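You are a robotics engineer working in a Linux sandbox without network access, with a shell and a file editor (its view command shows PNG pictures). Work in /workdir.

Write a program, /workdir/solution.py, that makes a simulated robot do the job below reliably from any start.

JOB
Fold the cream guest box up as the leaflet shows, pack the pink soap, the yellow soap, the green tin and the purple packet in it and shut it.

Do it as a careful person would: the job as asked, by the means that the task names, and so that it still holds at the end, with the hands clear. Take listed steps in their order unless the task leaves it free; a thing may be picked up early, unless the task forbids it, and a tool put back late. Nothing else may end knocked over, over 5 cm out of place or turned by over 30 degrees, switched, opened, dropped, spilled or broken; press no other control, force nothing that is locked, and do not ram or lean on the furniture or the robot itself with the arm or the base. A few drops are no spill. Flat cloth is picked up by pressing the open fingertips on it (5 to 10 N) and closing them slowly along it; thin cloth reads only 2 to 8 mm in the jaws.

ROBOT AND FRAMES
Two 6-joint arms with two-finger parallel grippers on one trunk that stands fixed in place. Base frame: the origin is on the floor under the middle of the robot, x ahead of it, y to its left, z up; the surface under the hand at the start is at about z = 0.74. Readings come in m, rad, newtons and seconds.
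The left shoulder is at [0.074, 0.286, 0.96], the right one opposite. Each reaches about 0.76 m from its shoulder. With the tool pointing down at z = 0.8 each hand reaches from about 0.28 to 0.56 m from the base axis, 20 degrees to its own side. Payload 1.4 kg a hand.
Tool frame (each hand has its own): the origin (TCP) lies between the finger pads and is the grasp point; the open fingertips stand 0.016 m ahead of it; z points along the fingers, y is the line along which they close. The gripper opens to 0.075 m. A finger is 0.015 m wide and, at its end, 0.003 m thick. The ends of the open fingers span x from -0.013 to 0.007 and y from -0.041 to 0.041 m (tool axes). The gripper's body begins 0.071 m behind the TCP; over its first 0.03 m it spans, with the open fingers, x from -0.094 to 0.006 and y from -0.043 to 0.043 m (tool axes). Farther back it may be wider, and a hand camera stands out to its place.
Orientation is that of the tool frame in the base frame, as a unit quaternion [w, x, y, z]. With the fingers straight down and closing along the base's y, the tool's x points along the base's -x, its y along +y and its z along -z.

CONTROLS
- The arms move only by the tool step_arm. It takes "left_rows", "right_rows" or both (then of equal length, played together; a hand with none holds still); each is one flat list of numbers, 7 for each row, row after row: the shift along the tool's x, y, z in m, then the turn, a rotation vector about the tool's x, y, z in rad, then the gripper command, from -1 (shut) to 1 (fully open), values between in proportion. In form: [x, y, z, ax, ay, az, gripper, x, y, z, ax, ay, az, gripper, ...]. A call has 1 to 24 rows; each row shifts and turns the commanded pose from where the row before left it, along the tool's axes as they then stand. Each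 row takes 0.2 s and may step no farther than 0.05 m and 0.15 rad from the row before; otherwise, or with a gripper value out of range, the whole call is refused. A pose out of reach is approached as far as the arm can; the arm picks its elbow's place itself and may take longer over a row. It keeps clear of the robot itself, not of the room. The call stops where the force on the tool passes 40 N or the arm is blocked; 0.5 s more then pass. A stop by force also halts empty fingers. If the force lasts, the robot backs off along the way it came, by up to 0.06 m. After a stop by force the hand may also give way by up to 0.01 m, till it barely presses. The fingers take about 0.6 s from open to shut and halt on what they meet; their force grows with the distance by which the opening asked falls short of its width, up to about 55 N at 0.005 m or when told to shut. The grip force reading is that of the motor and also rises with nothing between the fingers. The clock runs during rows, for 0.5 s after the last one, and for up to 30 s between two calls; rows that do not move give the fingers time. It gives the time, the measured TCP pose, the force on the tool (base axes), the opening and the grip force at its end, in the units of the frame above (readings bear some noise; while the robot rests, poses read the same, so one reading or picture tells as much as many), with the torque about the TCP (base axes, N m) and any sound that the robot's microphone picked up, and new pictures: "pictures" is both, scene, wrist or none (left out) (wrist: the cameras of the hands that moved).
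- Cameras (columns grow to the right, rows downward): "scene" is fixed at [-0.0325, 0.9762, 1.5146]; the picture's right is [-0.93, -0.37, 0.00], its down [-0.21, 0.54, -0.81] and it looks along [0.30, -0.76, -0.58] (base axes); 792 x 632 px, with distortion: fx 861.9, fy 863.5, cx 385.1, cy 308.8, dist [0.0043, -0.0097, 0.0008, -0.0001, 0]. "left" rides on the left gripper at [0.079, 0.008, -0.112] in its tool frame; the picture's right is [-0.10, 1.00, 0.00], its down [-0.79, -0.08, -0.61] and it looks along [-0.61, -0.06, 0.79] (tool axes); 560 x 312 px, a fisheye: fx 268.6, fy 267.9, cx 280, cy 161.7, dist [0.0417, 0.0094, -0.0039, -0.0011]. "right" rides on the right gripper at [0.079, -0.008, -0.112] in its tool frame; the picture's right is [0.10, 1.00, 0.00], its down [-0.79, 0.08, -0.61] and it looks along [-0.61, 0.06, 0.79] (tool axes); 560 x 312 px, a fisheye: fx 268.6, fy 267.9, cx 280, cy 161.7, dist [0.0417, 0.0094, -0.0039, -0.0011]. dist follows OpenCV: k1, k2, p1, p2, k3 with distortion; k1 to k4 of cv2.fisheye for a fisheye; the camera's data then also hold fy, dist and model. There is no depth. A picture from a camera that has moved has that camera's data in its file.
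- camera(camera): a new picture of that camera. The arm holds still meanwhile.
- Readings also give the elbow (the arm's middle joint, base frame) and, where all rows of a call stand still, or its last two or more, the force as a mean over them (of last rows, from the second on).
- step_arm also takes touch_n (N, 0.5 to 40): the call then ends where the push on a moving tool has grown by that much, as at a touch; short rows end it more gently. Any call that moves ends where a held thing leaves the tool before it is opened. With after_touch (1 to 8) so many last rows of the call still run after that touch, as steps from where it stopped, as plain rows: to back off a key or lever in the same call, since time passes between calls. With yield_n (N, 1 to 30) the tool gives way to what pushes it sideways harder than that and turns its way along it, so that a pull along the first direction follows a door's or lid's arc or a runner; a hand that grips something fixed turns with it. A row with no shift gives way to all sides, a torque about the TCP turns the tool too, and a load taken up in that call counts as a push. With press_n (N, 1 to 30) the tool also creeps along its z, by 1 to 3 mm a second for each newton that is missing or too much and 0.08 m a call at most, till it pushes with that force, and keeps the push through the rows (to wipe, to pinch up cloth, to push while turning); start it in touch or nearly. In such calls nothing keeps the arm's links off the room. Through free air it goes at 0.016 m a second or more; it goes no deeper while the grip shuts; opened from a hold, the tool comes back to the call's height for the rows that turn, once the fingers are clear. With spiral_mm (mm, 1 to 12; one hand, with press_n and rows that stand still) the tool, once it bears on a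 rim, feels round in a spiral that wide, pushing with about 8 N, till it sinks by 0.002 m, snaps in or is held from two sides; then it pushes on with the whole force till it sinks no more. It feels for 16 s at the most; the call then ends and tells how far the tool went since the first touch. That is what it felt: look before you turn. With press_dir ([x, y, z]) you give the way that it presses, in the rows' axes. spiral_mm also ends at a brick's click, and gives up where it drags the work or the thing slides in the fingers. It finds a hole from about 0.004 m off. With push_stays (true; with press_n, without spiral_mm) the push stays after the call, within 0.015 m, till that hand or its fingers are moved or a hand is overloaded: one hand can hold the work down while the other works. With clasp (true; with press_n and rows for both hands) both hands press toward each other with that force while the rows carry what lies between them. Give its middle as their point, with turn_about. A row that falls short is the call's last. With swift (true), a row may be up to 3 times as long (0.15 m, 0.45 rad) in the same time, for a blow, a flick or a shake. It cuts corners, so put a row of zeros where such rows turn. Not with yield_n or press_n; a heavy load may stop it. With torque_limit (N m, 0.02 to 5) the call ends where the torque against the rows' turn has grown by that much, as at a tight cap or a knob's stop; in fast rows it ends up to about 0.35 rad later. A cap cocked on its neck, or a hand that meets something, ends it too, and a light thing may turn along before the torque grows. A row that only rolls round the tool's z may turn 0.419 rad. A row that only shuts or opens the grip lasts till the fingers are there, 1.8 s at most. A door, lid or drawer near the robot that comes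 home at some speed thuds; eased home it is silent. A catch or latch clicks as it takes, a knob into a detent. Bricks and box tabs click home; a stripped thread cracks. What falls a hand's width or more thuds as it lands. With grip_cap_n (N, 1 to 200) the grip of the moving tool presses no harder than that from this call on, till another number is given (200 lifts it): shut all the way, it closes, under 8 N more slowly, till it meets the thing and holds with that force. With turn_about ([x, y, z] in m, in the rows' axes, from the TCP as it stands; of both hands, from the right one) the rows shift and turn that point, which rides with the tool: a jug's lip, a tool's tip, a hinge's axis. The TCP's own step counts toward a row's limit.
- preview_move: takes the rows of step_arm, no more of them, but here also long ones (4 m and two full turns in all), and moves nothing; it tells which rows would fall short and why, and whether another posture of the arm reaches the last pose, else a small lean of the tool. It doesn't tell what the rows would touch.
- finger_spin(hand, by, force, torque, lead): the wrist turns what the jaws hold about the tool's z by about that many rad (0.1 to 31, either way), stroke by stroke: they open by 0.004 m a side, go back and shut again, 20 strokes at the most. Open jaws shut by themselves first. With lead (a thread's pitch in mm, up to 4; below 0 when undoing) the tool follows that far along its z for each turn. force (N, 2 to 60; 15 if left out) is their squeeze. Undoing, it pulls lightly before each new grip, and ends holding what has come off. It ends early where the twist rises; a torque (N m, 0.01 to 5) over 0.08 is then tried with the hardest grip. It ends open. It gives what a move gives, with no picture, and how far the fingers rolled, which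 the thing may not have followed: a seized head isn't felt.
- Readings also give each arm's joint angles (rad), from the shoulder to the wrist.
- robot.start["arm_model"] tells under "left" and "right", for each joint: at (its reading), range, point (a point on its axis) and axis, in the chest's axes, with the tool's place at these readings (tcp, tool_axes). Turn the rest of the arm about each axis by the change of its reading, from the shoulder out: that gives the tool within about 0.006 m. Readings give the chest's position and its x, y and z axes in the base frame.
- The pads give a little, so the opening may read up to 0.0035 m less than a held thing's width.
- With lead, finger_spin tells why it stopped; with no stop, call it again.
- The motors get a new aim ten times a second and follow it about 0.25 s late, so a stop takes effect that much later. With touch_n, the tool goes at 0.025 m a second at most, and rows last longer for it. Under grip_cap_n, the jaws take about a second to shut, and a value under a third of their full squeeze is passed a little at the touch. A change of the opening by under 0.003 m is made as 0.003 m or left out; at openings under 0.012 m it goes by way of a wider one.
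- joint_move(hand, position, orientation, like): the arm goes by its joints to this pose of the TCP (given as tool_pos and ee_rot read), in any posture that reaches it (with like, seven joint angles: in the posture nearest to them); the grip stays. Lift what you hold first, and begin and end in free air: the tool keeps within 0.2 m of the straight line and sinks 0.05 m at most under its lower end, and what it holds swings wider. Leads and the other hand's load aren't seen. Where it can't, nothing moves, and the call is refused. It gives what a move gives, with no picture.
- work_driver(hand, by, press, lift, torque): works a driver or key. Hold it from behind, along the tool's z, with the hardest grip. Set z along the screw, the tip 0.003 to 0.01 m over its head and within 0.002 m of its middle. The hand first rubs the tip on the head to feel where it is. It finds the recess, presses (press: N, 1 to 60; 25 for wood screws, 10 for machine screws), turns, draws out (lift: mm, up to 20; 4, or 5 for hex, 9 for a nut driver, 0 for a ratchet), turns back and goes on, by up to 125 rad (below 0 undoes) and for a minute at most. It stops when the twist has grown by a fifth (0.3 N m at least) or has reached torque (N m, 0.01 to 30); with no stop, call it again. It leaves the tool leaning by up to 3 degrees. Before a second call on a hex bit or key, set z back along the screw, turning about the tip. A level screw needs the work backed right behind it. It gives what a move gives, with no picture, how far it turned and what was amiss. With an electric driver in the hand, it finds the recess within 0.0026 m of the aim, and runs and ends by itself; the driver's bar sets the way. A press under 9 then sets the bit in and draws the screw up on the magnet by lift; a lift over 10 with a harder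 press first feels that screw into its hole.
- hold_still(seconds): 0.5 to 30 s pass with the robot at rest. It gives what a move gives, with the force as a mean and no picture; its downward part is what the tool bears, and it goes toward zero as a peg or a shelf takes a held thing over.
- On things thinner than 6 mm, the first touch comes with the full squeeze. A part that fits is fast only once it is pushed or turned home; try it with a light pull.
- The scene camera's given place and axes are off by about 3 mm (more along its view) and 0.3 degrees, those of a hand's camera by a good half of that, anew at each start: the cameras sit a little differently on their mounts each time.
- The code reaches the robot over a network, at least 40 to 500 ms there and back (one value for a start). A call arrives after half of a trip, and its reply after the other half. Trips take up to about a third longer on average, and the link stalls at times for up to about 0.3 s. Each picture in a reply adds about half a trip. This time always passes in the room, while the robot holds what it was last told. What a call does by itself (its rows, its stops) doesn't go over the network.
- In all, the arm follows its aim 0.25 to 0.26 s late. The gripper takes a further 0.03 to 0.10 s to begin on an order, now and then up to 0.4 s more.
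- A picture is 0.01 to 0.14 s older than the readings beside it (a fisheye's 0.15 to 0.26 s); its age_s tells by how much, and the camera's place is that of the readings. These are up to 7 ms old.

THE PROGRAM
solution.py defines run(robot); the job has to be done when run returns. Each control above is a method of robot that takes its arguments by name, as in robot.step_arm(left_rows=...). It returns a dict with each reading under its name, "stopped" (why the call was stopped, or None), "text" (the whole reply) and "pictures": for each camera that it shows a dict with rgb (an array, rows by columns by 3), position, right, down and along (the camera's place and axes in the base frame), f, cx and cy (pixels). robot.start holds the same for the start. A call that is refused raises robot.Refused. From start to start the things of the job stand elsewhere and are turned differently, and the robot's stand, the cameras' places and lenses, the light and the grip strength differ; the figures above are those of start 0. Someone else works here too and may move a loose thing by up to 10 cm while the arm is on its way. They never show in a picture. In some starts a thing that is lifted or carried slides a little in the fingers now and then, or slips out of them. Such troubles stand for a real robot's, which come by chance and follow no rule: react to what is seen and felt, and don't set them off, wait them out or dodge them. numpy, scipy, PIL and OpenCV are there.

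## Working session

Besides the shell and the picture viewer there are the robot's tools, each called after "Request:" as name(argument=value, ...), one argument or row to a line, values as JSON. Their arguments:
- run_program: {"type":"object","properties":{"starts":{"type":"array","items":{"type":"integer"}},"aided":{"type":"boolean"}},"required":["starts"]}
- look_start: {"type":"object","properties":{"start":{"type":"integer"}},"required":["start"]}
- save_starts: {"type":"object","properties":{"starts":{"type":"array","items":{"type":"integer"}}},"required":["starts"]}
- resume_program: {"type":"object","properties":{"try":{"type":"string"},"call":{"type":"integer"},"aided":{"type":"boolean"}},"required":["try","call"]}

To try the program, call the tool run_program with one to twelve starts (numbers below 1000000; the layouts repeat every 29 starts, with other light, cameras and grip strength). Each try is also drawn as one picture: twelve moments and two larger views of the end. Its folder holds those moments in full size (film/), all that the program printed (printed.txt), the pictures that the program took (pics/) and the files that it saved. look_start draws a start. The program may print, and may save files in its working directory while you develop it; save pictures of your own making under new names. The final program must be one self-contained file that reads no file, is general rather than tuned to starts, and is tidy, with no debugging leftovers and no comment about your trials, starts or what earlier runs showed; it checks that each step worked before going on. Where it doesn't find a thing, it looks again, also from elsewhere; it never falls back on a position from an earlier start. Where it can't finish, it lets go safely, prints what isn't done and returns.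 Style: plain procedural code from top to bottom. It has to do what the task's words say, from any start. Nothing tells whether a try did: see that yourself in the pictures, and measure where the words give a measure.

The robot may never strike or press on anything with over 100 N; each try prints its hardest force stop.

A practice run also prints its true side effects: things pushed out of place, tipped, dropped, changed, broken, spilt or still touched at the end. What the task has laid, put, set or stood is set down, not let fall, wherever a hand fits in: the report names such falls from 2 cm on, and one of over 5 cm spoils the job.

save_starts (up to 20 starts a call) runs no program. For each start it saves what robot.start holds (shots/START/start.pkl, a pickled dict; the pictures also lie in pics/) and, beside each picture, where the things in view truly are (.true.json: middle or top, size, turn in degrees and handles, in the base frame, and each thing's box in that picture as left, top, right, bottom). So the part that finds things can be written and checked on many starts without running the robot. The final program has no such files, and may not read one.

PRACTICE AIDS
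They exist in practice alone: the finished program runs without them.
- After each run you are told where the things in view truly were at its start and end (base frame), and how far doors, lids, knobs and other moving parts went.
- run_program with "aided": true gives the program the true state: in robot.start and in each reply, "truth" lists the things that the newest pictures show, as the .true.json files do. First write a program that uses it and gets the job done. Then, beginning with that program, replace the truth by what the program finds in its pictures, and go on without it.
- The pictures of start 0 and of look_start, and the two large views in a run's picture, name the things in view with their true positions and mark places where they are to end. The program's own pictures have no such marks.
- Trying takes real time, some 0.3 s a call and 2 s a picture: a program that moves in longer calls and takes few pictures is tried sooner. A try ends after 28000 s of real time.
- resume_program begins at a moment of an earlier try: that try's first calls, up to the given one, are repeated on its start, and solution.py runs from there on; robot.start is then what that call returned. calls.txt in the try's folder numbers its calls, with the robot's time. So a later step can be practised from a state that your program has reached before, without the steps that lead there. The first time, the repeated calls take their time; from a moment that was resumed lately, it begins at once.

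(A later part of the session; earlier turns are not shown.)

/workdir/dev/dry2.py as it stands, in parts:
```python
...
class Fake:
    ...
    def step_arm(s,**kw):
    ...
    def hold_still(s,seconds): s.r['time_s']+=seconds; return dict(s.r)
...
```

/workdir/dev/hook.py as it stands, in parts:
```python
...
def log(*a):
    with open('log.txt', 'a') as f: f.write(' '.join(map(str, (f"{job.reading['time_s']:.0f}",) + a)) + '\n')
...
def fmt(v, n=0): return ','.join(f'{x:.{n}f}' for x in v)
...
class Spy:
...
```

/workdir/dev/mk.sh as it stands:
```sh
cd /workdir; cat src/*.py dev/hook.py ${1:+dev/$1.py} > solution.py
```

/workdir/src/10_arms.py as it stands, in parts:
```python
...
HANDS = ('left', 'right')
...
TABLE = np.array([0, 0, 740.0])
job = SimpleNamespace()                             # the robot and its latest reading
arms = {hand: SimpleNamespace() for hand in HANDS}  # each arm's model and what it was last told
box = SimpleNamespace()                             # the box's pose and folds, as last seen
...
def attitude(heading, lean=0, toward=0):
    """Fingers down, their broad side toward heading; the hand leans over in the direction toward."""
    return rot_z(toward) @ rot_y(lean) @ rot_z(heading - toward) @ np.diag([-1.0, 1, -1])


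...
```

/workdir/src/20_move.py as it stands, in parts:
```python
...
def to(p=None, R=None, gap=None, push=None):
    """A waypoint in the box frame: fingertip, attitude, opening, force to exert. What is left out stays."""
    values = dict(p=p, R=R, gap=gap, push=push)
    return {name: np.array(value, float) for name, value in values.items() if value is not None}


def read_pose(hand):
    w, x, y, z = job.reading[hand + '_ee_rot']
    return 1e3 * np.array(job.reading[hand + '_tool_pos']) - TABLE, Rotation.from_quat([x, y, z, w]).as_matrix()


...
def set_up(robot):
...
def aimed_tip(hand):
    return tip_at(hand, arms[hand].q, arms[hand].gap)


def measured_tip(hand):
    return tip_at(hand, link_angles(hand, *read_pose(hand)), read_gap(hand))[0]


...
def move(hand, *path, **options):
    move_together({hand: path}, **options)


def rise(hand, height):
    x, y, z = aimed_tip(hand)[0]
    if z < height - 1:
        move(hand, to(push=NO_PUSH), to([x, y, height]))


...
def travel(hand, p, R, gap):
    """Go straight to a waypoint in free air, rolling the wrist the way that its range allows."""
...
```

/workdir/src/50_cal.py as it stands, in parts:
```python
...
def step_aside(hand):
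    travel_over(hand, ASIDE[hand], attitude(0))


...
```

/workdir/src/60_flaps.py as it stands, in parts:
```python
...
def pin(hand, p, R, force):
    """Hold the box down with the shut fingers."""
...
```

```bash
cd /workdir && cat > dev/x4.py <<'EOF'
def run(robot):
    robot = Spy(robot); set_up(robot)
    def show(tag):
        r = job.reading
        log(tag, *[f"{h[0]} p{fmt(read_pose(h)[0],1)} cmd{fmt(arms[h].command[0],1)} F{fmt(r[h+'_wrist_force'],1)}" for h in HANDS], r['stopped'])
    box.pose = np.array([370., 145, 0])
    step_aside('left')
    pin('right', (70, -138, 0), attitude(15, 48, -85), 14); show('pinned')
    log(repr(robot.preview_move(right_rows=[0, 0, 0, 0, 0, 0, -1])))
    log(repr(robot.preview_move(left_rows=[0, 0, 0.5, 0, 0, 0, -1, 0, 0, 0.5, 0, 0, 0, -1])))
    travel('left', (-20, 15, 40), attitude(0, 25, 90), 0); move('left', to((-20, 15, 8))); show('near')
    cmd = {h: arms[h].command for h in HANDS}
    job.reading = robot.step_arm(left_rows=[0, 0, 0.005, 0, 0, 0, -1] * 6, touch_n=8); show('touch'); log(repr(job.reading['text'])); log(list(job.reading))
    def jm(h, c):
        x, y, z, w = Rotation.from_matrix(c[1]).as_quat()
        try:
            job.reading = robot.joint_move(hand=h, position=list((c[0] + TABLE) / 1e3), orientation=[w, x, y, z], like=list(job.reading[h + '_joint angles']))
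            log(repr(job.reading['text'][:200]))
        except robot.Refused as e: log('refused', e)
    jm('right', cmd['right']); show('jm right pushing')
    job.reading = robot.hold_still(seconds=1); show('still')
    job.reading = robot.step_arm(right_rows=[0, 0, 0, 0, 0, 0, -1] * 3); show('zero rows')
    jm('left', cmd['left']); show('jm left')
    job.reading = robot.step_arm(right_rows=[0, 0, 0, 0, 0, 0, -1] * 3); show('zero rows')
    jm('left', read_pose('left')); show('jm left in place'); arms['left'].command = read_pose('left')
    jm('right', cmd['right']); show('jm right pushing')
    rise('right', 60); show('risen'); log(measured_tip('right'), aimed_tip('right')[0])
EOF
sh dev/mk.sh x4; cat src/50_cal.py; sed -n '/^def travel_over/,$p' src/40_box.py | head -5;  grep -v '^[0-9]* \. ' runs/064_start75/log.txt | cut -c1-150 | head -30
```

```text
# ---------------------------------------------------------------------------------- calibration

MIDDLE = np.array([0, 52.0, 0])     # of the flat blank
ASIDE = {'left': (290, 430, 180), 'right': (300, -260, 180)}
# Heading, lean, direction of the lean and distance from the blank.
CALIBRATION_POSES = {
    'left': [(0, 0, 0, 150), (-90, 20, 180, 120), (0, 30, 90, 110), (90, 20, 0, 120), (105, 0, 0, 80),
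             (80, 25, 180, 90), (45, 25, -90, 100), (-45, 0, 0, 70), (-90, 25, 0, 90), (-110, 10, 90, 130)],
    'right': [(0, 25, -100, 140), (-30, 40, -110, 110), (80, 30, -90, 130), (130, 25, -130, 110), (150, 30, -100, 100),
              (90, 45, -120, 90), (60, 10, -120, 100), (15, 45, -85, 80), (0, 20, 180, 90), (-45, 25, -140, 120)]}


def travel_over(hand, p, R, gap=75):
    """Travel to a waypoint that is given in the robot's frame."""
    arms[hand].finger = 0
    rise(hand, min(p[2], 75))
    travel(hand, into_box(p, box.pose), rot_z(-box.pose[2]) @ R, gap)


def step_aside(hand):
    travel_over(hand, ASIDE[hand], attitude(0))


def match_blank(view):
    """Pair points on the flat blank's rim with pixels, though the camera's pose is some degrees off."""
    points, tangents, _ = edges_in_sight(view, box.pose, box.folds)
    wide = widened(view, 5)
    shifts = np.array([(u, v) for u in range(-48, 49, 3) for v in range(-48, 49, 3)])
    best, best_reward = view, -np.inf
    for roll in np.radians(np.arange(-8, 9, 2)):
        pixels, _, layer, _ = edge_pixels(turned(view, [0, 0, roll]), points[::2], tangents[::2])
        index = pixel_index(view, pixels + shifts[:, None])
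        reward = (wide['reward'][(layer, *index)] * ~view['hidden'][index]).sum(1)
        if reward.max() > best_reward:
            u, v = shifts[reward.argmax()] / view['focal']
            best, best_reward = turned(turned(view, [0, 0, roll]), [v, -u, 0]), reward.max()

    def moved(x):
        return dict(turned(best, x[3:]), p=best['p'] + x[:3])

    def misfit(x):
        return ((project(moved(x), points) - pixels) * normals).sum(1)

    x = np.zeros(6)
    for reach in (10, 8, 6, 4, 3, 2.5, 2, 2):
        pixels, normals, clear = nearest_edges(moved(x), points, tangents, reach)
        x = robust_fit(misfit, clear, x, np.zeros(6), np.array([15, 15, 15, 0.1, 0.1, 0.1]), 0.3 * reach)
    good = (abs(misfit(x)) < 1.3) & (clear > 0.1)
    if good.sum() < max(60, 0.55 * (edge_pixels(moved(x), points, tangents)[3] > 0).sum()):
        return None
    camera = {key: value for key, value in moved(x).items() if key not in ('rgb', 'edges', 'hidden')}
    return dict(camera, points=points[good], pixels=pixels[good], normals=normals[good], clear=clear[good])


def fit_arm(hand, sightings):
    """Find the arm's errors from its sightings of the blank, and use them from now on."""
    def misfit(errors):
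        return np.concatenate([((project({**s, **hand_camera(hand, s['q'], errors)}, s['points']) - s['pixels'])
                                * s['normals']).sum(1) for s in sightings])

    arm = arms[hand]
    spread = np.array([0.02, 0.015, 0.015, 0.06, 0.05, 0.05, 15, 15, 5, 0.02, 0.02] + [1.5] * 3 + [0.003] * 3)
    weights = 0.1 * np.concatenate([s['clear'] for s in sightings])
    for tolerance in (50, 3, 1):
        arm.errors = robust_fit(misfit, weights, arm.errors, np.zeros(17), spread, tolerance)
    arm.chain = corrected_chain(arm.nominal, arm.errors)
    return np.median(abs(misfit(arm.errors)))


def find_blank():
    """Search the whole table for the flat blank, with the scene camera or else with the left hand's."""
    for camera, hand_y in (('scene', None), ('scene', 430), ('left', 180), ('left', 60), ('left', 320)):
        if hand_y:
            step_aside('right')
            travel_over('left', (340, hand_y, 240), attitude(0, 12, 180))
        view = take_view(camera)
        box.pose = np.array([450.0, 140, 0])
        box.pose = fit_box([view], (), 220, 10, 180).pose
        if match_blank(view):
            return
    raise RuntimeError('the flat box was not found')


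def calibrate(count):
    """Show the blank to each hand from count poses, and so learn where the hands and cameras truly are."""
    for _ in range(3):
        x, y, _ = from_box(MIDDLE, box.pose)
        good = True
        for hand, spot in (('right', (min(x, 430), min(y - 100, 110), 0)), ('left', (min(x, 440), y, 0))):
            step_aside(OTHER[hand])
            sightings, misfit = [], np.inf
            for heading, lean, toward, distance in CALIBRATION_POSES[hand][:count]:
                R = attitude(heading, lean, toward)
                p = spot - distance * R[:, 2]
                if can_hold(hand, p, R, np.zeros(3)):
                    travel_over(hand, p, R)
                    sighting = match_blank(take_view(hand))
                    if sighting:
                        sightings.append(sighting)
                        misfit = fit_arm(hand, sightings)
            good = good and len(sightings) >= count / 2 and misfit < 0.6
        before = box.pose
        if good:
            look('left')
        if good and np.linalg.norm(box.pose - before) < 3:
            sighting = match_blank(take_view('scene'))
            if sighting:
                room.scene_camera = dict(p=sighting['p'], R=sighting['R'])
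            return
        for hand in HANDS:
            arms[hand].errors, arms[hand].chain = np.zeros(17), arms[hand].nominal
        find_blank()
    raise RuntimeError('the hands could not be calibrated on the flat box')
118 LOOK1 331,205,-14 e-2.7,0.5,-0.5 493/0.97/99 
118 CAL l n4 res0.53 r n4 res0.45 -2.4,-0.5,0.2 0.8,0.2,-0.8
136 SURVEY 150 480
136 PLAN 331,205,-14 -> 331,205,-14 right side -90 work 350,195,0
348 PRINT not done: folding the box, packing it, shutting it (the hands could not be calibrated on the flat box)
358 END cpu 52 
```

Request:
run_program(
  starts=[0],
  aided=true,
)

```text
start 0: the program ran to its end; ended at 31 s after 17 calls; force stops 0; side effects: none; picture: runs/065_start0/film.png
truly, at the start (base frame, m): cream guest box middle [0.377, 0.099, 0.741], turned -10.0 degrees; pink soap middle [0.31, -0.202, 0.756], turned -114.0 degrees; cream guest box inside top [0.377, 0.101, 0.743], turned -10.0 degrees; yellow soap middle [0.277, -0.279, 0.756], turned -114.0 degrees; green tin middle [0.38, -0.232, 0.755], turned -114.0 degrees; purple packet middle [0.346, -0.309, 0.756], turned -114.0 degrees; cream guest box left front ear middle [0.257, 0.032, 0.741], turned to -0.0 degrees (shut 90.0, open 0.0); cream guest box left side middle [0.272, 0.118, 0.741], turned to 0.0 degrees (shut 90.0, open 0.0); cream guest box front wall middle [0.362, 0.014, 0.741], turned to -0.0 degrees (shut 90.0, open 0.0); cream guest box wall top middle [0.358, -0.008, 0.741], turned to -0.0 degrees (shut 90.0, open 0.0); cream guest box inner wall middle [0.354, -0.03, 0.741], turned to 0.0 degrees (shut 90.0, open 0.0); cherry wood tray middle [0.328, -0.256, 0.746], turned -114.0 degrees; cream guest box left back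 ear middle [0.287, 0.202, 0.741], turned to 0.0 degrees (shut 90.0, open 0.0); cream guest box back wall middle [0.392, 0.184, 0.741], turned to -0.0 degrees (shut 90.0, open 0.0); cream guest box right front ear middle [0.466, -0.005, 0.741], turned to -0.0 degrees (shut 90.0, open 0.0); cream guest box right side middle [0.481, 0.081, 0.741], turned to 0.0 degrees (shut 90.0, open 0.0)
truly, at the end (base frame, m): cream guest box middle [0.377, 0.099, 0.742], turned -10.0 degrees; pink soap middle [0.31, -0.202, 0.756], turned -114.0 degrees; cream guest box inside top [0.377, 0.101, 0.743], turned -10.0 degrees; yellow soap middle [0.277, -0.279, 0.756], turned -114.0 degrees; green tin middle [0.38, -0.232, 0.755], turned -114.0 degrees; purple packet middle [0.346, -0.309, 0.756], turned -114.0 degrees; cream guest box back wall middle [0.392, 0.184, 0.742], turned to -0.0 degrees (shut 90.0, open 0.0); cream guest box left back ear middle [0.287, 0.202, 0.742], turned to 0.0 degrees (shut 90.0, open 0.0); cream guest box right front ear middle [0.466, -0.005, 0.742], turned to 0.0 degrees (shut 90.0, open 0.0); cream guest box left side middle [0.272, 0.118, 0.742], turned to 0.0 degrees (shut 90.0, open 0.0); cream guest box front wall middle [0.362, 0.014, 0.741], turned to 0.0 degrees (shut 90.0, open 0.0); cream guest box wall top middle [0.358, -0.008, 0.742], turned to 0.0 degrees (shut 90.0, open 0.0); cream guest box lid middle [0.406, 0.264, 0.742], turned to 0.0 degrees (shut 90.0, open 0.0); cream guest box right side middle [0.481, 0.081, 0.742], turned to 0.0 degrees (shut 90.0, open 0.0); cream guest box inner wall middle [0.354, -0.03, 0.742], turned to 0.0 degrees (shut 90.0, open 0.0); cream guest box left lid wing middle [0.311, 0.283, 0.742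], turned to -0.0 degrees (shut 90.0, open 0.0)
truly, parts that move: cream guest box left front ear turns from 90 (shut) to 0 (open) degrees: -0 at the start, -0 to -0 on the way, 0 at the end; cream guest box left side turns from 90 (shut) to 0 (open) degrees: 0 at the start, 0 to 0 on the way, 0 at the end; cream guest box front wall turns from 90 (shut) to 0 (open) degrees: -0 at the start, -0 to -0 on the way, 0 at the end; cream guest box wall top turns from 90 (shut) to 0 (open) degrees: -0 at the start, -0 to -0 on the way, 0 at the end; cream guest box inner wall turns from 90 (shut) to 0 (open) degrees: 0 at the start, 0 to 0 on the way, 0 at the end; cream guest box left back ear turns from 90 (shut) to 0 (open) degrees: 0 at the start, 0 to 0 on the way, 0 at the end; cream guest box back wall turns from 90 (shut) to 0 (open) degrees: -0 at the start, -0 to -0 on the way, -0 at the end; cream guest box right front ear turns from 90 (shut) to 0 (open) degrees: -0 at the start, -0 to -0 on the way, 0 at the end
```

```bash
cd /workdir && cut -c1-1100 runs/065_start0/log.txt
```

```text
8 . pin r:68.2,-137.8,9.7 F-1,-0,1 g0.0/40 box7,-46,-10 
11 . pin r:69.1,-139.1,-1.4 F-2,-2,16 g0.0/39 box7,-46,-10 
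11 pinned l p293.4,431.4,196.6 cmd294.9,431.9,197.2 F-0.7,-0.6,-0.7 r p443.5,-5.0,10.6 cmd420.9,-37.8,-53.7 F-1.7,-1.9,15.7 None
11 {'stopped': None, 'text': 'every row is in reach', 'every row is in reach': '', 'truth': [{'name': 'cream guest box', 'centre': [0.377, 0.099, 0.742], 'size': [0.173, 0.133, 0.003], 'yaw': -10.0, 'tilt': 0, 'foot_top_z': [0.74, 0.743]}, {'name': 'pink soap', 'centre': [0.31, -0.202, 0.756], 'size': [0.043, 0.043, 0.022], 'yaw': -114.0, 'tilt': 0, 'foot_top_z': [0.745, 0.767]}, {'name': 'cream guest box inside', 'top': [0.377, 0.101, 0.743], 'size': [0.146, 0.096], 'yaw': -10.0}, {'name': 'yellow soap', 'centre': [0.277, -0.279, 0.756], 'size': [0.043, 0.043, 0.022], 'yaw': -114.0, 'tilt': 0, 'foot_top_z': [0.745, 0.767]}, {'name': 'green tin', 'centre': [0.38, -0.232, 0.755], 'size': [0.042, 0.042, 0.021], 'yaw': -114.0, 'tilt': 0, 'foot_top_z': [0.745, 0.766]}, {'name': 'purple packet', 'centre': [0.346, -0.309, 0.756], 'size': [0.05, 0.034, 0.022], 'yaw': -114.0, 'tilt': 0, 'foot_top_z': [0.745, 0.767]}, {'name': 'cream guest box right front ear', 'centre': [0.466, -0.005, 0.741], 'handles': [[0.459, -0.022, 0.741]], 'moves': 'turns', 'axis': [-0.98, 0.17, 0.0], 'pivot': [0.471,
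11 {'stopped': None, 'text': 'left hand would fall short: row 2 (row 2: joint 2 at its end (1 is at the shoulder); short by 0.414 m and 0.0 rad; no clear posture reaches the last pose from here)', 'left hand would fall short': 'row 2 (row 2: joint 2 at its end (1 is at the shoulder); short by 0.414 m and 0.0 rad; no clear posture reaches the last pose from here)', 'truth': [{'name': 'cream guest box', 'centre': [0.377, 0.099, 0.742], 'size': [0.173, 0.133, 0.003], 'yaw': -10.0, 'tilt': 0, 'foot_top_z': [0.74, 0.743]}, {'name': 'pink soap', 'centre': [0.31, -0.202, 0.756], 'size': [0.043, 0.043, 0.022], 'yaw': -114.0, 'tilt': 0, 'foot_top_z': [0.745, 0.767]}, {'name': 'cream guest box inside', 'top': [0.377, 0.101, 0.743], 'size': [0.146, 0.096], 'yaw': -10.0}, {'name': 'yellow soap', 'centre': [0.277, -0.279, 0.756], 'size': [0.043, 0.043, 0.022], 'yaw': -114.0, 'tilt': 0, 'foot_top_z': [0.745, 0.767]}, {'name': 'green tin', 'centre': [0.38, -0.232, 0.755], 'size': [0.042, 0.042, 0.021], 'yaw': -114.0, 'tilt': 0, 'foot_top_z': [0.745, 0.766]}, {'name': 'purple packet', 'centre': [0.3
17 . run l:-22.0,16.0,6.4 F-2,0,1 g0.0/41 box7,-46,-10 
17 near l p352.2,166.8,22.8 cmd351.1,164.8,22.2 F-2.5,0.4,0.7 r p443.5,-4.9,10.8 cmd420.9,-37.8,-53.7 F-2.2,-1.3,16.9 None
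17    !! ["stopped in row 4 (left hand): the force on the tool changed by as much as was asked; the commanded pose now lies on the row's line, as far along as the tool got"]
18 touch l p350.8,163.7,16.5 cmd351.1,164.8,22.2 F-0.5,0.6,0.6 r p443.5,-0.8,15.9 cmd420.9,-37.8,-53.7 F-0.1,0.2,-1.0 stopped in row 4 (left hand): the force on the tool changed by as much as was asked; the commanded pose now lies on the row's line, as far along as the tool got
18 "time_s: 18.5\nleft_tool_pos: [0.3508, 0.1637, 0.7565]\nleft_ee_rot: [-0.003, -0.002, 0.976, -0.219]\nleft_wrist_force: [-0.5, 0.6, 0.6]\nleft_ft_torque: [0.0, -0.03, -0.01]\nleft_gripper_width: 0.0\nleft_gripper_force: 40.4\nleft_joint angles: [0.192, 0.625, 0.0, 2.063, 0.37, 1.136, 0.215]\nleft_elbow: [0.231, 0.2669, 1.1739]\nright_tool_pos: [0.4435, -0.0008, 0.7559]\nright_ee_rot: [0.017, -0.116, 0.903, 0.414]\nright_wrist_force: [-0.1, 0.2, -1.0]\nright_ft_torque: [0.03, 0.0, -0.01]\nright_gripper_width: 0.0\nright_gripper_force: 39.8\nright_joint angles: [0.396, 1.045, 0.0, 1.412, 0.349, 0.77, 0.281]\nright_elbow: [0.2891, -0.204, 1.0931]\nleft joints allow a turn about the tool's z of: [2.269, -1.92]\nchest position: [-0.0, -0.0001, 0.96]\nchest axes: [[1.0, 0.0, 0.0], [0.0, 1.0, 0.0], [0.0, 0.0, 1.0]]\nstopped in row 4 (left hand): the force on the tool changed by as much as was asked; the commanded pose now lies on the row's line, as far along as the tool got"
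18 ['stopped', 'text', 'time_s', 'left_tool_pos', 'left_ee_rot', 'left_wrist_force', 'left_ft_torque', 'left_gripper_width', 'left_gripper_force', 'left_joint angles', 'left_elbow', 'right_tool_pos', 'right_ee_rot', 'right_wrist_force', 'right_ft_torque', 'right_gripper_width', 'right_gripper_force', 'right_joint angles', 'right_elbow', "left joints allow a turn about the tool's z of", 'chest position', 'chest axes', 'stopped in row 4 (left hand)', 'truth', 'pictures']
20 'time_s: 19.7\nleft_tool_pos: [0.3508, 0.1638, 0.7565]\nleft_ee_rot: [-0.003, -0.002, 0.976, -0.219]\nleft_wrist_force: [0.0, -0.3, 0.0]\nleft_ft_torque: [0.04, 0.02, 0.0]\nleft_gripper_width: 0.0\nleft_grip'
20 jm right pushing l p350.8,163.8,16.5 cmd351.1,164.8,22.2 F0.0,-0.3,0.0 r p444.9,-4.4,10.7 cmd420.9,-37.8,-53.7 F-0.7,-0.9,15.6 None
22 still l p350.8,163.7,16.5 cmd351.1,164.8,22.2 F0.2,0.0,0.7 r p444.7,-4.2,10.9 cmd420.9,-37.8,-53.7 F-1.4,-0.8,15.7 None
23 zero rows l p350.8,163.7,16.5 cmd351.1,164.8,22.2 F1.1,0.4,0.3 r p444.7,-4.2,10.9 cmd420.9,-37.8,-53.7 F-1.4,-0.2,14.7 None
24 'time_s: 24.3\nleft_tool_pos: [0.3502, 0.165, 0.7599]\nleft_ee_rot: [-0.005, -0.003, 0.976, -0.219]\nleft_wrist_force: [1.6, -0.2, -0.6]\nleft_ft_torque: [0.01, 0.01, -0.02]\nleft_gripper_width: 0.0\nleft_gr'
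24 jm left l p350.2,165.0,19.9 cmd351.1,164.8,22.2 F1.6,-0.2,-0.6 r p444.7,-4.3,10.9 cmd420.9,-37.8,-53.7 F-1.7,-0.6,14.4 None
26 zero rows l p350.1,164.9,19.8 cmd351.1,164.8,22.2 F0.1,0.4,-1.3 r p444.7,-4.2,10.9 cmd420.9,-37.8,-53.7 F0.0,-0.7,14.4 None
27 'time_s: 27.2\nleft_tool_pos: [0.35, 0.1648, 0.7597]\nleft_ee_rot: [-0.005, -0.003, 0.976, -0.219]\nleft_wrist_force: [-0.3, 0.2, 0.9]\nleft_ft_torque: [-0.02, -0.01, -0.01]\nleft_gripper_width: 0.0\nleft_gr'
27 jm left in place l p350.0,164.8,19.7 cmd351.1,164.8,22.2 F-0.3,0.2,0.9 r p444.7,-4.2,10.9 cmd420.9,-37.8,-53.7 F0.0,-0.6,15.6 None
28 'time_s: 28.3\nleft_tool_pos: [0.35, 0.1648, 0.7597]\nleft_ee_rot: [-0.005, -0.003, 0.976, -0.219]\nleft_wrist_force: [-0.9, 0.0, -0.5]\nleft_ft_torque: [0.0, -0.01, -0.02]\nleft_gripper_width: 0.0\nleft_gri'
28 jm right pushing l p350.0,164.8,19.7 cmd350.0,164.8,19.7 F-0.9,0.0,-0.5 r p444.7,-4.2,10.9 cmd420.9,-37.8,-53.7 F0.0,-0.2,15.5 None
31 risen l p350.0,164.8,19.7 cmd350.0,164.8,19.7 F-0.2,0.3,0.1 r p446.5,-1.8,78.3 cmd445.8,-0.6,81.0 F-0.7,0.0,-0.2 None
31 [  71.4 -137.2   62. ] [  70. -138.   60.]
```

```bash
cd /workdir; ls runs/064_start75/pics | wc -l; ls runs/064_start75/pics | grep png | head -70 | tr '\n' ' '; cat dev/mont.py | head -12; awk '$1>=760' runs/064_start70/log.txt | cut -c1-130 | head -48
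```

```text
202
000_left.png 000_right.png 000_scene.png 001_scene.png 005_right.png 007_right.png 010_right.png 012_right.png 016_left.png 019_left.png 021_left.png 024_left.png 025_scene.png 029_right.png 032_right.png 034_right.png 037_right.png 041_left.png 043_left.png 046_left.png 048_left.png 049_scene.png 053_right.png 056_right.png 058_right.png 061_right.png 065_left.png 067_left.png 070_left.png 072_left.png 073_left.png 074_scene.png 075_right.png 076_scene.png 078_left.png 081_left.png 084_right.png 087_right.png 092_right.png 094_right.png 096_right.png 099_right.png 101_right.png 103_right.png 107_right.png 109_right.png 112_right.png 115_right.png 118_left.png 121_left.png 123_left.png 125_left.png 128_left.png 130_left.png 132_left.png 134_left.png 138_left.png 140_left.png 141_scene.png 145_right.png 147_right.png 149_right.png 151_right.png 153_right.png 156_right.png 159_right.png 161_right.png 164_right.png 167_right.png 170_left.png import sys,cv2,numpy as np
# mont.py cols width files[:x0,y0,x1,y1]...
cols=int(sys.argv[1]); w=int(sys.argv[2]); ims=[]
for f in sys.argv[3:]:
    f,*c=f.split(':'); im=cv2.imread(f)
    if c: x0,y0,x1,y1=map(int,c[0].split(',')); im=im[y0:y1,x0:x1]
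    ims.append(cv2.resize(im,(w,int(im.shape[0]*w/im.shape[1])),interpolation=cv2.INTER_AREA if im.shape[1]>w else cv2.INTER_CUBIC))
h=max(i.shape[0] for i in ims); ims=[np.pad(i,((0,h-i.shape[0]),(0,0),(0,0))) for i in ims]
while len(ims)%cols: ims.append(0*ims[0])
cv2.imwrite('/workdir/v/a.jpg',np.vstack([np.hstack(ims[i:i+cols]) for i in range(0,len(ims),cols)]))
760 . pinch_up l:-71.0,185.5,29.4 F1,0,-2 g43.8/0 box-5,-3,-1 lw=30
763 LOOK34 378,148,-2 e-4.2,-2.5,-0.5 290/0.77/25  WT=88(81) IW=91(97) lw=28(30)
768 . scoop l:-112.9,185.2,8.5 F-1,0,1 g28.3/0 box-4,-3,-0 
770 . scoop l:-110.3,183.8,2.6 F-14,6,24 g28.4/1 box-4,-3,-0 
770    !! ['stopped in row 3 (left hand): the held thing left the tool; the commanded pose is now the measured one']
771    !! ['stopped in row 1 (left hand): the held thing left the tool; the commanded pose is now the measured one']
772    !! ['stopped in row 5 (left hand): the held thing left the tool; the commanded pose is now the measured one']
777 . scoop l:-88.3,179.5,20.1 F1,-0,-1 g4.3/6 box3,-6,-0 lw=54
779 . turn_up l:-71.1,180.8,21.0 F-0,-0,2 g2.0/52 box4,-4,-0 lw=109
782 . turn_up l:-109.8,177.6,57.1 F-0,-1,-2 g36.0/0 box3,-5,-0 lw=55
784 LOOK35 384,147,-2 e-3.3,-4.1,-0.0 265/0.69/15  WT=88(82) IW=91(97) lw=55(55)
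788 LOOK36 384,146,-2 e-3.4,-3.6,0.1 271/0.68/15  WT=88(82) IW=91(97) lw=55(55)
794 . scoop l:-108.7,177.0,21.3 F-1,0,1 g28.1/0 box-3,-4,0 
795 . scoop l:-97.6,177.9,13.2 F-0,1,-0 g28.1/0 box-2,-4,-1 
798 . scoop l:-77.0,179.1,24.6 F0,1,3 g2.0/52 box8,-2,-1 lw=77
799 . grip_upri l:-73.6,179.3,25.2 F-2,-0,4 g2.0/52 box8,-2,-1 lw=88
802 . overbend l:-53.3,181.5,22.4 F0,1,6 g2.0/52 box17,2,0 lw=120
804 . overbend l:-41.4,182.8,6.7 F0,-0,2 g16.2/0 box28,-5,-7 lw=79
806 . overbend l:-46.9,183.4,6.0 F1,-1,1 g20.4/0 box29,-6,-8 lw=62
818 . overbend l:-92.1,177.3,59.4 F-0,0,-1 g24.4/0 box21,-3,-2 lw=59
820 LOOK37 407,147,-4 e-2.3,-4.8,0.0 306/0.66/9  WT=88(82) IW=91(97) lw=59(59)
826 . scoop l:-108.6,179.8,24.0 F-1,0,1 g28.1/0 box-2,-5,0 
827 . scoop l:-97.3,178.6,14.5 F-1,1,1 g28.1/0 box-1,-5,0 
830 . scoop l:-81.6,177.7,22.7 F3,2,-1 g2.0/52 box-0,-6,0 lw=84
831 . grip_upri l:-81.1,178.2,22.2 F-3,-0,3 g2.0/52 box-0,-6,0 lw=89
833 . overbend l:-56.0,180.8,20.1 F1,-0,6 g2.0/52 box15,-3,0 lw=120
836 . overbend l:-52.1,182.7,7.1 F-0,0,6 g17.9/0 box20,-8,-6 lw=78
837 . overbend l:-54.5,183.1,3.3 F-1,1,6 g20.6/0 box20,-8,-6 lw=66
850 . overbend l:-93.9,177.5,59.7 F-0,0,-2 g23.8/0 box15,-6,-2 lw=63
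852 LOOK38 426,144,-5 e-3.7,-3.3,-0.5 288/0.62/4  WT=88(82) IW=91(97) lw=62(63)
857 . scoop l:-106.4,176.6,23.2 F-0,-0,2 g28.0/0 box-4,-3,-1 
859 . scoop l:-95.4,177.3,14.8 F0,0,0 g28.0/0 box-4,-4,-1 
861 . scoop l:-83.0,177.8,19.0 F1,1,1 g2.0/52 box-3,-3,-1 lw=87
862 . grip_upri l:-82.5,178.7,20.0 F-0,1,0 g2.0/52 box-3,-2,-1 lw=89
865 . overbend l:-57.7,182.1,17.2 F2,0,3 g2.0/52 box16,3,0 lw=118
867 . overbend l:-52.5,183.9,6.9 F0,1,4 g17.8/0 box22,-4,-6 lw=74
869 . overbend l:-54.9,183.5,3.0 F-1,2,6 g20.5/0 box22,-4,-6 lw=67
881 . overbend l:-92.9,177.6,60.2 F1,-1,-2 g23.6/0 box15,-1,-1 lw=65
884 LOOK39 445,145,-6 e-3.9,-4.2,0.3 380/0.70/15  WT=88(82) IW=91(97) lw=63(65)
889 . scoop l:-107.0,179.6,23.0 F-1,-1,1 g28.6/0 box-4,-4,0 
890 . scoop l:-96.1,180.3,16.1 F-1,1,0 g28.6/0 box-3,-4,0 
893 . scoop l:-82.4,177.7,19.0 F0,1,0 g2.0/51 box-3,-6,-1 lw=88
894 . grip_upri l:-82.9,178.0,20.3 F-3,-0,-0 g2.0/52 box-4,-6,-1 
896 . overbend l:-63.3,181.2,17.1 F-2,0,3 g2.0/52 box9,-3,-1 lw=114
898 . overbend l:-48.2,183.4,6.0 F1,2,4 g18.2/0 box13,-13,-10 lw=72
900 . overbend l:-50.9,183.2,2.7 F-2,1,10 g20.9/0 box13,-13,-10 lw=67
912 . overbend l:-93.0,177.4,61.4 F0,0,-2 g24.0/0 box5,-12,-4 lw=65
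915 LOOK40 452,136,-11 e-1.9,-4.9,0.8 267/0.56/16  WT=88(82) IW=91(97) lw=65(65)
```

```bash
cd /workdir && awk '$1>=711 && $1<=760' runs/064_start70/log.txt | cut -c1-130; echo; awk '$1>=751 && $1<=1091' runs/064_start60/log.txt | grep -vE 'scoop|let_go|grip_upri' | cut -c1-118 | head -100
```

```text
711 MARK fold_lid call 403
714 LOOK31 375,148,-2 e-2.6,-3.1,-0.5 546/0.70/99  WT=88(78) IW=91(101)
721 . pin r:9.4,21.9,13.8 F3,3,-1 g0.0/38 box-3,-3,-1 
721    !! ['heard: click, click']
724 . pin r:12.5,19.6,3.2 F-3,-2,23 g0.0/39 box-2,-3,0 WT=81 IW=98
726 LOOK32 378,149,-1 e-4.2,-4.1,0.2 275/0.75/99  WT=88(81) IW=91(98) lw=-6(0)
731 . pinch_up l:-70.1,184.5,10.1 F-1,-0,1 g46.0/0 box-4,-4,0 
734 . pinch_up l:-77.0,185.6,2.7 F-1,1,27 g36.6/3 box-4,-4,0 FW=89
736 . pinch_up l:-77.3,184.6,2.4 F-4,1,28 g36.0/20 box-4,-4,0 
739 . pinch_up l:-77.8,184.8,3.9 F-3,1,25 g33.2/6 box-4,-4,0 lw=44
740 . pinch_up l:-77.7,185.7,3.6 F0,1,25 g34.2/11 box-4,-4,0 lw=21
742 . pinch_up l:-74.2,185.0,29.8 F-1,-0,-0 g44.2/0 box-4,-4,0 lw=19
745 LOOK33 379,149,-1 e-4.8,-4.2,0.3 297/0.79/15  WT=88(81) IW=91(98) lw=12(19)
750 . pinch_up l:-69.8,183.4,8.6 F-0,-0,1 g46.0/0 box-5,-4,-1 
753 . pinch_up l:-76.1,184.9,3.3 F-1,-0,28 g35.8/0 box-5,-3,-1 
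754 . pinch_up l:-77.3,183.9,2.0 F-4,1,28 g35.2/16 box-5,-3,-1 
757 . pinch_up l:-77.0,184.4,4.2 F-4,-1,25 g31.4/0 box-5,-3,-1 lw=64
758 . pinch_up l:-76.6,185.2,3.5 F-0,-1,27 g33.8/9 box-5,-3,-1 lw=40
760 . pinch_up l:-71.0,185.5,29.4 F1,0,-2 g43.8/0 box-5,-3,-1 lw=30

751 MARK fold_lid call 415
754 LOOK32 372,151,1 e0.5,-0.6,0.4 537/0.75/99  WT=88(80) IW=91(99)
761 . pin r:9.4,22.5,12.9 F0,1,1 g0.0/36  
763 . pin r:7.3,26.1,5.5 F-3,2,21 g0.0/36  
766 LOOK33 371,149,2 e3.3,0.9,-0.1 351/0.85/99  WT=88(80) IW=91(99) lw=-6(0)
770 . pinch_up l:-66.8,187.7,8.3 F0,-0,1 g46.0/0 box3,1,-0 
774 . pinch_up l:-73.4,186.8,0.1 F-1,-1,27 g35.4/0 box3,1,-0 IW=99 BW=2 LID=-2 lw=-8
775 . pinch_up l:-71.9,186.3,0.3 F-2,-0,26 g32.6/6 box3,1,-0 
778 . pinch_up l:-70.6,189.2,3.5 F-1,-1,24 g30.0/0 box3,1,-0 BW=0 LID=-0 lw=0
779 . pinch_up l:-70.2,188.8,2.2 F-0,-0,26 g30.7/0 box3,1,-0 
781 . pinch_up l:-69.0,184.7,29.8 F-0,0,-2 g43.7/0 box3,1,-0 
784 LOOK34 371,149,1 e3.2,1.6,0.0 346/0.82/4  WT=88(80) IW=91(98) lw=15(0)
794 PRINT turn_up was stopped: the left lid wing is not between the fingers
799 LOOK35 369,149,1 e6.0,1.2,0.7 321/0.77/5  WT=88(80) IW=91(98) lw=22(-1)
808 PRINT turn_up was stopped: the left lid wing is not between the fingers
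813 LOOK36 373,150,1 e2.2,0.3,0.7 342/0.82/18  WT=88(80) IW=91(98) lw=5(-1)
819 . pinch_up l:-68.7,185.1,9.6 F-0,-0,1 g46.0/0 box2,0,1 
822 . pinch_up l:-78.7,185.4,-0.0 F-3,-2,28 g36.0/3 box2,0,1 lw=1
824 . pinch_up l:-77.8,185.5,-0.4 F-4,-0,29 g35.6/21 box2,0,1 
826 . pinch_up l:-77.1,187.6,3.4 F-4,-0,24 g32.6/5 box2,0,1 lw=44
828 . pinch_up l:-77.6,187.2,2.2 F-3,-2,24 g33.7/11 box2,0,1 lw=20
830 . pinch_up l:-70.1,185.6,29.4 F-1,-0,-0 g43.7/0 box2,0,1 
832 LOOK37 373,149,1 e2.0,1.0,0.8 360/0.83/19  WT=88(81) IW=91(98) lw=24(19)
839    !! ['stopped in row 7 (left hand): the held thing left the tool; the commanded pose is now the measured one']
847 . turn_up l:-75.0,182.7,20.6 F-1,2,2 g4.7/9 box5,-2,-2 BW=-0 lw=98
849 . turn_up l:-108.9,178.2,59.2 F1,1,-1 g36.1/0 box5,-2,-2 lw=49
852 LOOK38 374,146,-2 e4.3,1.2,-0.1 345/0.80/19  WT=88(81) IW=91(98) lw=51(49)
856 LOOK39 375,146,-1 e2.7,1.4,-0.2 317/0.73/19  WT=88(81) IW=91(98) lw=51(49)
869 . overbend l:-69.7,179.7,19.7 F-1,0,6 g2.0/54 box3,1,-0 lw=124
872 . overbend l:-58.7,180.1,5.7 F-2,-0,3 g19.0/1 box3,1,-0 lw=167
874 . overbend l:-59.0,180.6,6.3 F-1,-1,2 g22.1/1 box3,1,-0 lw=166
886 . overbend l:-92.9,178.2,59.6 F-1,-1,-1 g25.1/0 box3,1,-0 lw=98
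888 LOOK40 375,146,-2 e2.9,1.2,0.3 353/0.75/9  WT=88(81) IW=91(97) lw=103(98)
893 LOOK41 377,147,-2 e1.1,0.3,0.3 400/0.73/99  WT=88(81) IW=91(97) rw=-1(0)
898 . pinch_up l:71.1,177.3,9.4 F1,1,0 g45.8/0  
901 . pinch_up l:76.4,179.8,3.0 F-0,-0,28 g36.3/0  
903 . pinch_up l:75.3,179.8,2.4 F2,0,26 g35.4/22  
906 . pinch_up l:73.6,177.0,0.2 F2,-1,24 g30.4/0  rw=16
908 . pinch_up l:74.6,177.0,1.1 F-1,-0,25 g31.1/0  
910 . pinch_up l:78.0,176.4,31.5 F-2,0,-1 g44.1/0  
912 LOOK42 377,149,-2 e1.5,-1.4,0.1 381/0.68/24  WT=88(81) IW=91(97) rw=12(15)
917 . pinch_up l:71.1,177.9,10.2 F0,-0,-0 g46.0/0  
921 . pinch_up l:74.2,178.2,2.8 F1,-1,26 g36.7/3  
922 . pinch_up l:76.3,178.2,2.5 F3,-0,26 g33.8/12  
924 . pinch_up l:73.4,175.4,0.3 F1,-1,24 g31.1/0  rw=58
926 . pinch_up l:74.3,176.2,1.7 F-1,-0,25 g33.1/8  rw=34
928 . pinch_up l:78.4,175.4,30.2 F-1,-0,-1 g44.1/0  rw=26
931 LOOK43 377,148,-2 e1.2,-0.3,0.0 409/0.72/22  WT=88(82) IW=91(97) rw=26(26)
938    !! ['stopped in row 6 (left hand): the held thing left the tool; the commanded pose is now the measured one']
945 . turn_up l:78.3,176.6,19.9 F3,-0,-0 g3.4/8  rw=104
948 . turn_up l:108.5,177.8,58.9 F0,0,-0 g36.1/0  rw=53
950 LOOK44 377,146,-1 e1.2,-0.2,-0.1 373/0.64/17  WT=88(82) IW=91(97) rw=52(53)
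954 LOOK45 377,147,-2 e1.1,-0.4,-0.1 377/0.65/19  WT=88(82) IW=91(97) rw=52(53)
967 . overbend l:70.4,178.6,19.2 F2,-1,1 g2.0/53  rw=124
970 . overbend l:59.5,178.5,7.0 F2,0,5 g19.2/1  rw=167
972 . overbend l:58.8,178.1,4.8 F2,-0,5 g22.4/1  rw=172
984 . overbend l:91.1,178.6,58.9 F-4,-0,-1 g22.2/0  rw=103
987 LOOK46 377,146,-1 e1.4,-0.0,-0.1 417/0.65/38  WT=88(82) IW=91(97) rw=103(103)
992 LOOK47 376,147,-1 e1.7,-1.0,-0.4 459/0.67/99  WT=88(82) IW=91(97) fl=3
997 . pinch_up l:-1.9,218.8,10.3 F-0,-0,0 g45.0/0  
1000 . pinch_up l:-1.7,223.0,2.6 F-1,-1,25 g35.2/2  
1002 . pinch_up l:-1.6,222.9,2.6 F1,2,25 g34.2/21  
1004 . pinch_up l:-1.0,222.9,4.3 F-2,1,28 g31.5/6  fl=42
1005 . pinch_up l:-1.3,224.0,3.0 F-0,-0,23 g32.2/10  fl=20
1008 . pinch_up l:0.6,225.7,30.8 F-1,0,-1 g43.2/0  fl=18
1010 LOOK48 376,146,-1 e1.8,0.2,-0.4 460/0.65/59  WT=88(82) IW=91(97) fl=19
1017    !! ['stopped in row 6 (left hand): the held thing left the tool; the commanded pose is now the measured one']
1025 . turn_up l:0.9,225.9,21.2 F3,-0,1 g4.3/6  LID=1 fl=101
1028 . turn_up l:2.8,256.3,59.3 F-0,0,-1 g36.0/0  fl=51
1030 LOOK49 377,145,-1 e1.1,-1.1,-0.3 402/0.56/33  WT=88(82) IW=91(97) fl=54(51)
1039 . lift_lid l:83.2,178.9,12.4 F-1,-1,1 g2.1/53  rw=90
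1041 . lift_lid l:83.1,110.1,95.2 F-1,1,-4 g2.6/14  BW=60
1043 . lift_lid l:82.4,136.2,106.9 F4,-1,0 g20.0/0  BW=19
1044 LOOK50 377,146,-1 e1.0,-1.7,-0.4 442/0.56/47  WT=88(82) IW=91(97) BW=19(19) LID=2(1) rw=103(91)
1057 . raise_bac l:29.3,244.0,35.2 F0,0,0 g0.0/38  
1061 . raise_bac l:28.2,44.0,138.6 F0,1,0 g0.0/38  lbe=90 rbe=90 BW=91 LID=14
1063 . raise_bac l:29.1,26.0,128.4 F1,2,1 g0.0/38  LID=25
1075 . raise_bac l:30.4,186.5,176.6 F1,0,-0 g0.0/38  lbe=87 rbe=87 BW=48 LID=12
1091 LOOK51 381,144,-2 e-2.9,0.1,0.1 237/0.50/0 214/0.44/19 449/0.55/20  WT=88(82) IW=91(97) BW=45(48) LID=15(12)
1091 MARK pack_things call 615
```

```bash
cd /workdir && cd runs/064_start75/pics && python3 /workdir/dev/mont.py 3 420 001_scene.png 005_right.png 010_right.png 016_left.png 019_left.png 024_left.png
```

```text
(no output)
```

View /workdir/v/a.jpg

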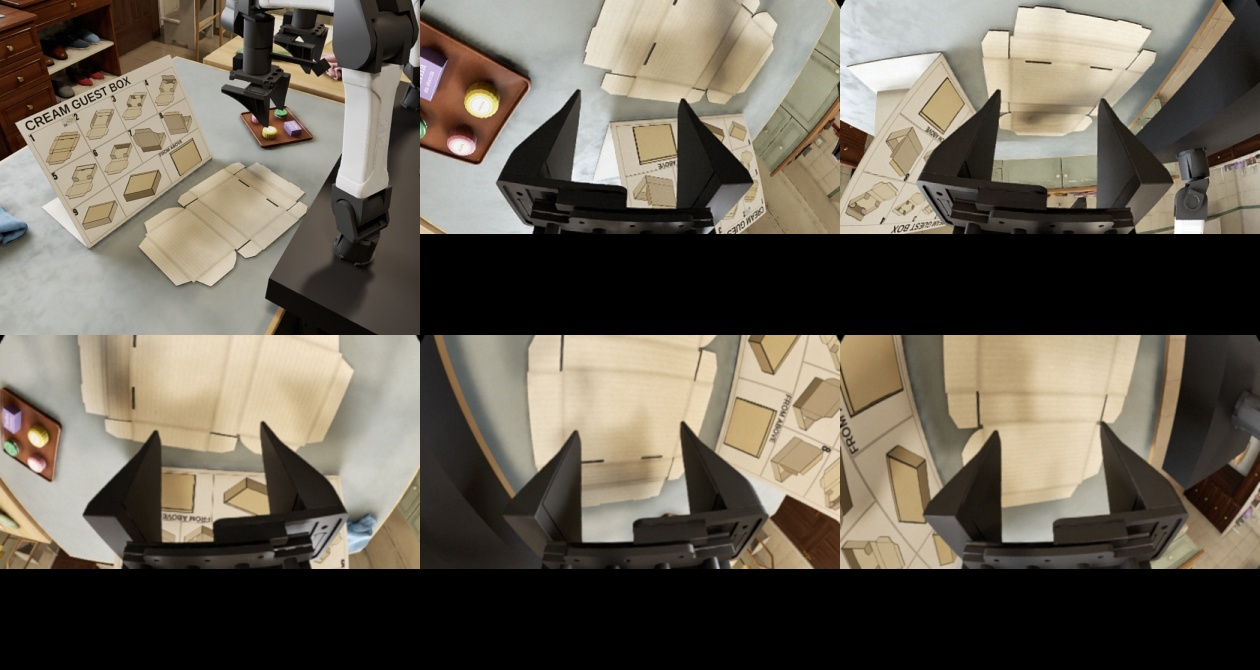

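```bash
cd /workdir && awk '$1>=1091 && $1<=1185' runs/064_start60/log.txt | cut -c1-128; cat src/80_pack.py | sed -n '/^def find_thing/,$p'
```

```text
1091 LOOK51 381,144,-2 e-2.9,0.1,0.1 237/0.50/0 214/0.44/19 449/0.55/20  WT=88(82) IW=91(97) BW=45(48) LID=15(12)
1091 MARK pack_things call 615
1101 . drag r:-5.9,-39.2,3.9 F-1,4,9 g0.0/36 box-6,-61,-1 BW=45 LID=10
1102 . drag r:-6.0,29.5,4.2 F-2,2,8 g0.0/36 box-7,8,-1 
1104 . unpin r:-1.5,34.1,10.1 F-3,1,9 g13.5/0 box-5,6,0 WT=82
1107 . unpin r:-3.3,24.5,13.1 F-0,0,0 g16.0/0 box-5,0,-2 
1114 LOOK52 372,75,-3 e3.1,0.7,-0.5 283/0.63/99  WT=88(82) IW=91(97) rw=103(91)
1114 FIND1 pink None 
1120 FIND2 pink 35,-252 e12,6,16 yaw0(-3) tilt0
1122 FIND3 pink 37,-253 e10,7,16 yaw0(-3) tilt0
1125 FIND4 pink 39,-254 e8,7,16 yaw0(-3) tilt0
1126 . pick_up r:28.6,-259.8,37.5 F-2,0,1 g64.9/0 box3,1,-0 
1128 . catch_up r:37.1,-252.9,36.8 F-1,-1,0 g64.9/0 box3,1,-0 
1130 . pick_up r:35.2,-254.3,11.3 F0,-1,-1 g64.9/0 box3,1,-0 
1133 . pick_up r:33.8,-254.8,9.9 F-0,0,-0 g42.3/6 box3,1,-0 
1134 . put_in_bo r:37.3,-252.4,56.2 F2,-0,-2 g42.3/6 box3,1,-0 
1138 . put_in_bo r:-43.4,23.7,51.3 F-1,-2,1 g42.3/6 box-16,112,-14 
1138 LOOK53 360,191,-18 e4.3,-2.8,0.7 109/0.24/99 329/0.50/99  WT=88(82) IW=91(97)
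1146 . put_in_bo r:-0.5,-96.5,57.2 F0,3,-1 g42.3/6 box4,-3,1 
1149 . put_in_bo r:-43.4,18.9,45.9 F0,-5,-0 g42.3/6 box4,-3,1 
1149 LOOK54 360,191,-18 e4.3,-2.8,0.7 250/0.36/99 246/0.35/99  WT=88(82) IW=91(97)
1149 PRINT pack was stopped: out of reach
1160 . let_go r:-46.4,-6.7,78.3 F-0,4,-1 g56.6/0 box3,-3,1 
1162 FIND5 pink -45,3 e6,22,14 yaw0(8) tilt0
1166 FIND6 pink -49,24 e2,0,14 yaw0(8) tilt0
1170 FIND7 pink -47,34 e-2,-8,14 yaw0(8) tilt0
1171 . pick_up r:-50.5,14.4,18.2 F0,2,-0 g54.5/0 box-2,-5,-0 BW=43
1172 . catch_up r:-49.2,26.1,21.2 F-1,-7,-0 g54.5/0 box-2,-5,-0 
1174 . pick_up r:-49.3,24.8,10.8 F0,-1,6 g54.5/0 box-4,-4,-0 
1177 . pick_up r:-49.7,29.1,11.1 F0,0,4 g42.3/6 box-3,-4,-0 
1178 . put_in_bo r:-46.2,27.8,45.0 F-1,-2,-2 g42.3/7 box-3,-4,-0 
1180 . put_in_bo r:-45.4,18.1,35.3 F-0,3,-1 g42.3/6 box-3,-4,-0 
1180 LOOK55 360,191,-18 e-2.7,-4.1,-0.3 262/0.40/99 237/0.34/99  WT=88(82) IW=91(97) LID=15(10)
1180 PRINT pack was stopped: out of reach
def find_thing(name):
    """Look for a thing where it was last seen, then all over the table, and measure it from above."""
    def views():
        if name in room.things:
            yield view_from_above(room.things[name])
        yield take_view('scene')
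        for x, y in ((270, -220), (420, -170), box.pose[:2], (540, -280), (540, -50), (260, -60), (400, 200)):
            yield view_from_above(np.array([x, y, 0]))

    for view in views():
        found = find_in_view(view, name)
        if found and not (view['fisheye'] and unit(view['p'] - found[0])[2] > 0.92):
            found = find_in_view(view_from_above(found[0]), name)
        if found:
            room.things[name] = found[0]
            return found
    raise RuntimeError(f'the {name} was not found')


def in_box(place):
    x, y, _ = into_box(place, box.pose)
    return abs(x) < 80 and abs(y) < 58


def packing_attitude(heading):
    """The right hand reaches into the box only if it leans, so it picks things up with the same lean."""
    return attitude(heading, 25, heading + 180)


def choose_grip(name, place, yaw):
    """The heading with which to take a thing, and the thing's width between the fingers."""
    length, width = THINGS[name].size
    turns = range(0, 360, 10 if length == width else 90)
    grips = [(wrapped(yaw + turn), length if turn % 180 else width) for turn in turns]
    wanted = box.pose[2] + (90 if in_box(place) else 60)
    for heading, across in sorted(grips, key=lambda grip: abs(wrapped(grip[0] - wanted))):
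        R = packing_attitude(heading)
        if all(can_hold('right', np.r_[place[:2], z], R, np.zeros(3)) for z in (GRIP_HEIGHT, 70)):
            return heading, across
    raise RuntimeError(f'the {name} is out of reach')


def check_held(name):
    if not 16 < read_gap('right') < 58:
        raise InterruptedError(f'the {name} is not between the fingers')


def pick_up(name, place, yaw):
    heading, width = choose_grip(name, place, yaw)
    travel_over('right', np.r_[place[:2], 65], packing_attitude(heading), width + (12 if in_box(place) else 22))
    again = find_in_view(take_view('right'), name)
    if again and np.linalg.norm(again[0] - place) > 16:
        raise InterruptedError(f'the {name} has been moved')
    x, y, _ = into_box(place, box.pose)
    move('right', to((x, y, THING_TOP + 10)), WAIT, speed=15)
    catch_up('right', 2)
    move('right', to(np.r_[aimed_tip('right')[0][:2], GRIP_HEIGHT]), WAIT, speed=5, touch_n=14)
    arms['right'].squeeze = True
    move('right', to(gap=width), *[WAIT] * 6, grip_cap_n=7)
    check_held(name)


def put_in_box(name):
    """Carry the held thing just clear of the front wall and set it down on its spot."""
    x, y = THINGS[name].spot
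    for height in (54, 66):
        move('right', to(np.r_[aimed_tip('right')[0][:2], height]), speed=15)
        move('right', to((x, y, height), packing_attitude(90)), WAIT, speed=22, turn=6)
        check_held(name)
        before = box.pose
        look('right')
        if np.linalg.norm(box.pose - before) < 8:
            break
    move('right', to((x, y, height), packing_attitude(90)), to((x, y, 36)), WAIT, speed=12)
    catch_up('right', 1.5)
    check_held(name)
    move('right', to(np.r_[aimed_tip('right')[0][:2], CARD + 4]), WAIT, WAIT, speed=7)
    check_held(name)
    arms['right'].squeeze = False
    move('right', to(gap=read_gap('right') + 10), WAIT, WAIT, WAIT, grip_cap_n=200)
    move('right', to((x, y - 8, 60)), speed=12)
    room.things[name] = from_box((x, y, THING_TOP), box.pose)


def pack(name, place, yaw):
    pick_up(name, place, yaw)
    put_in_box(name)


def draw_box_nearer():
    """The right hand, which still pins the base, pulls the box to where it reaches all of the inside."""
    travel_over('left', room.work_place + [0, 210, 200], attitude(-75, 25, 105))
    x, y, _ = room.work_place
    drag('right', np.array([np.clip(room.near_edge + 92, min(x, 370), x), y - 70, 0]))
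    look_from('right', (0, -20, 90), packing_attitude(90))


def pack_things():
    draw_box_nearer()
    for name in THINGS:
        for _ in range(6):
            if carefully('right', pack, name, *find_thing(name)) and in_box(find_thing(name)[0]):
                break
        else:
            if not in_box(find_thing(name)[0]):
                raise RuntimeError(f'the {name} could not be packed')
```

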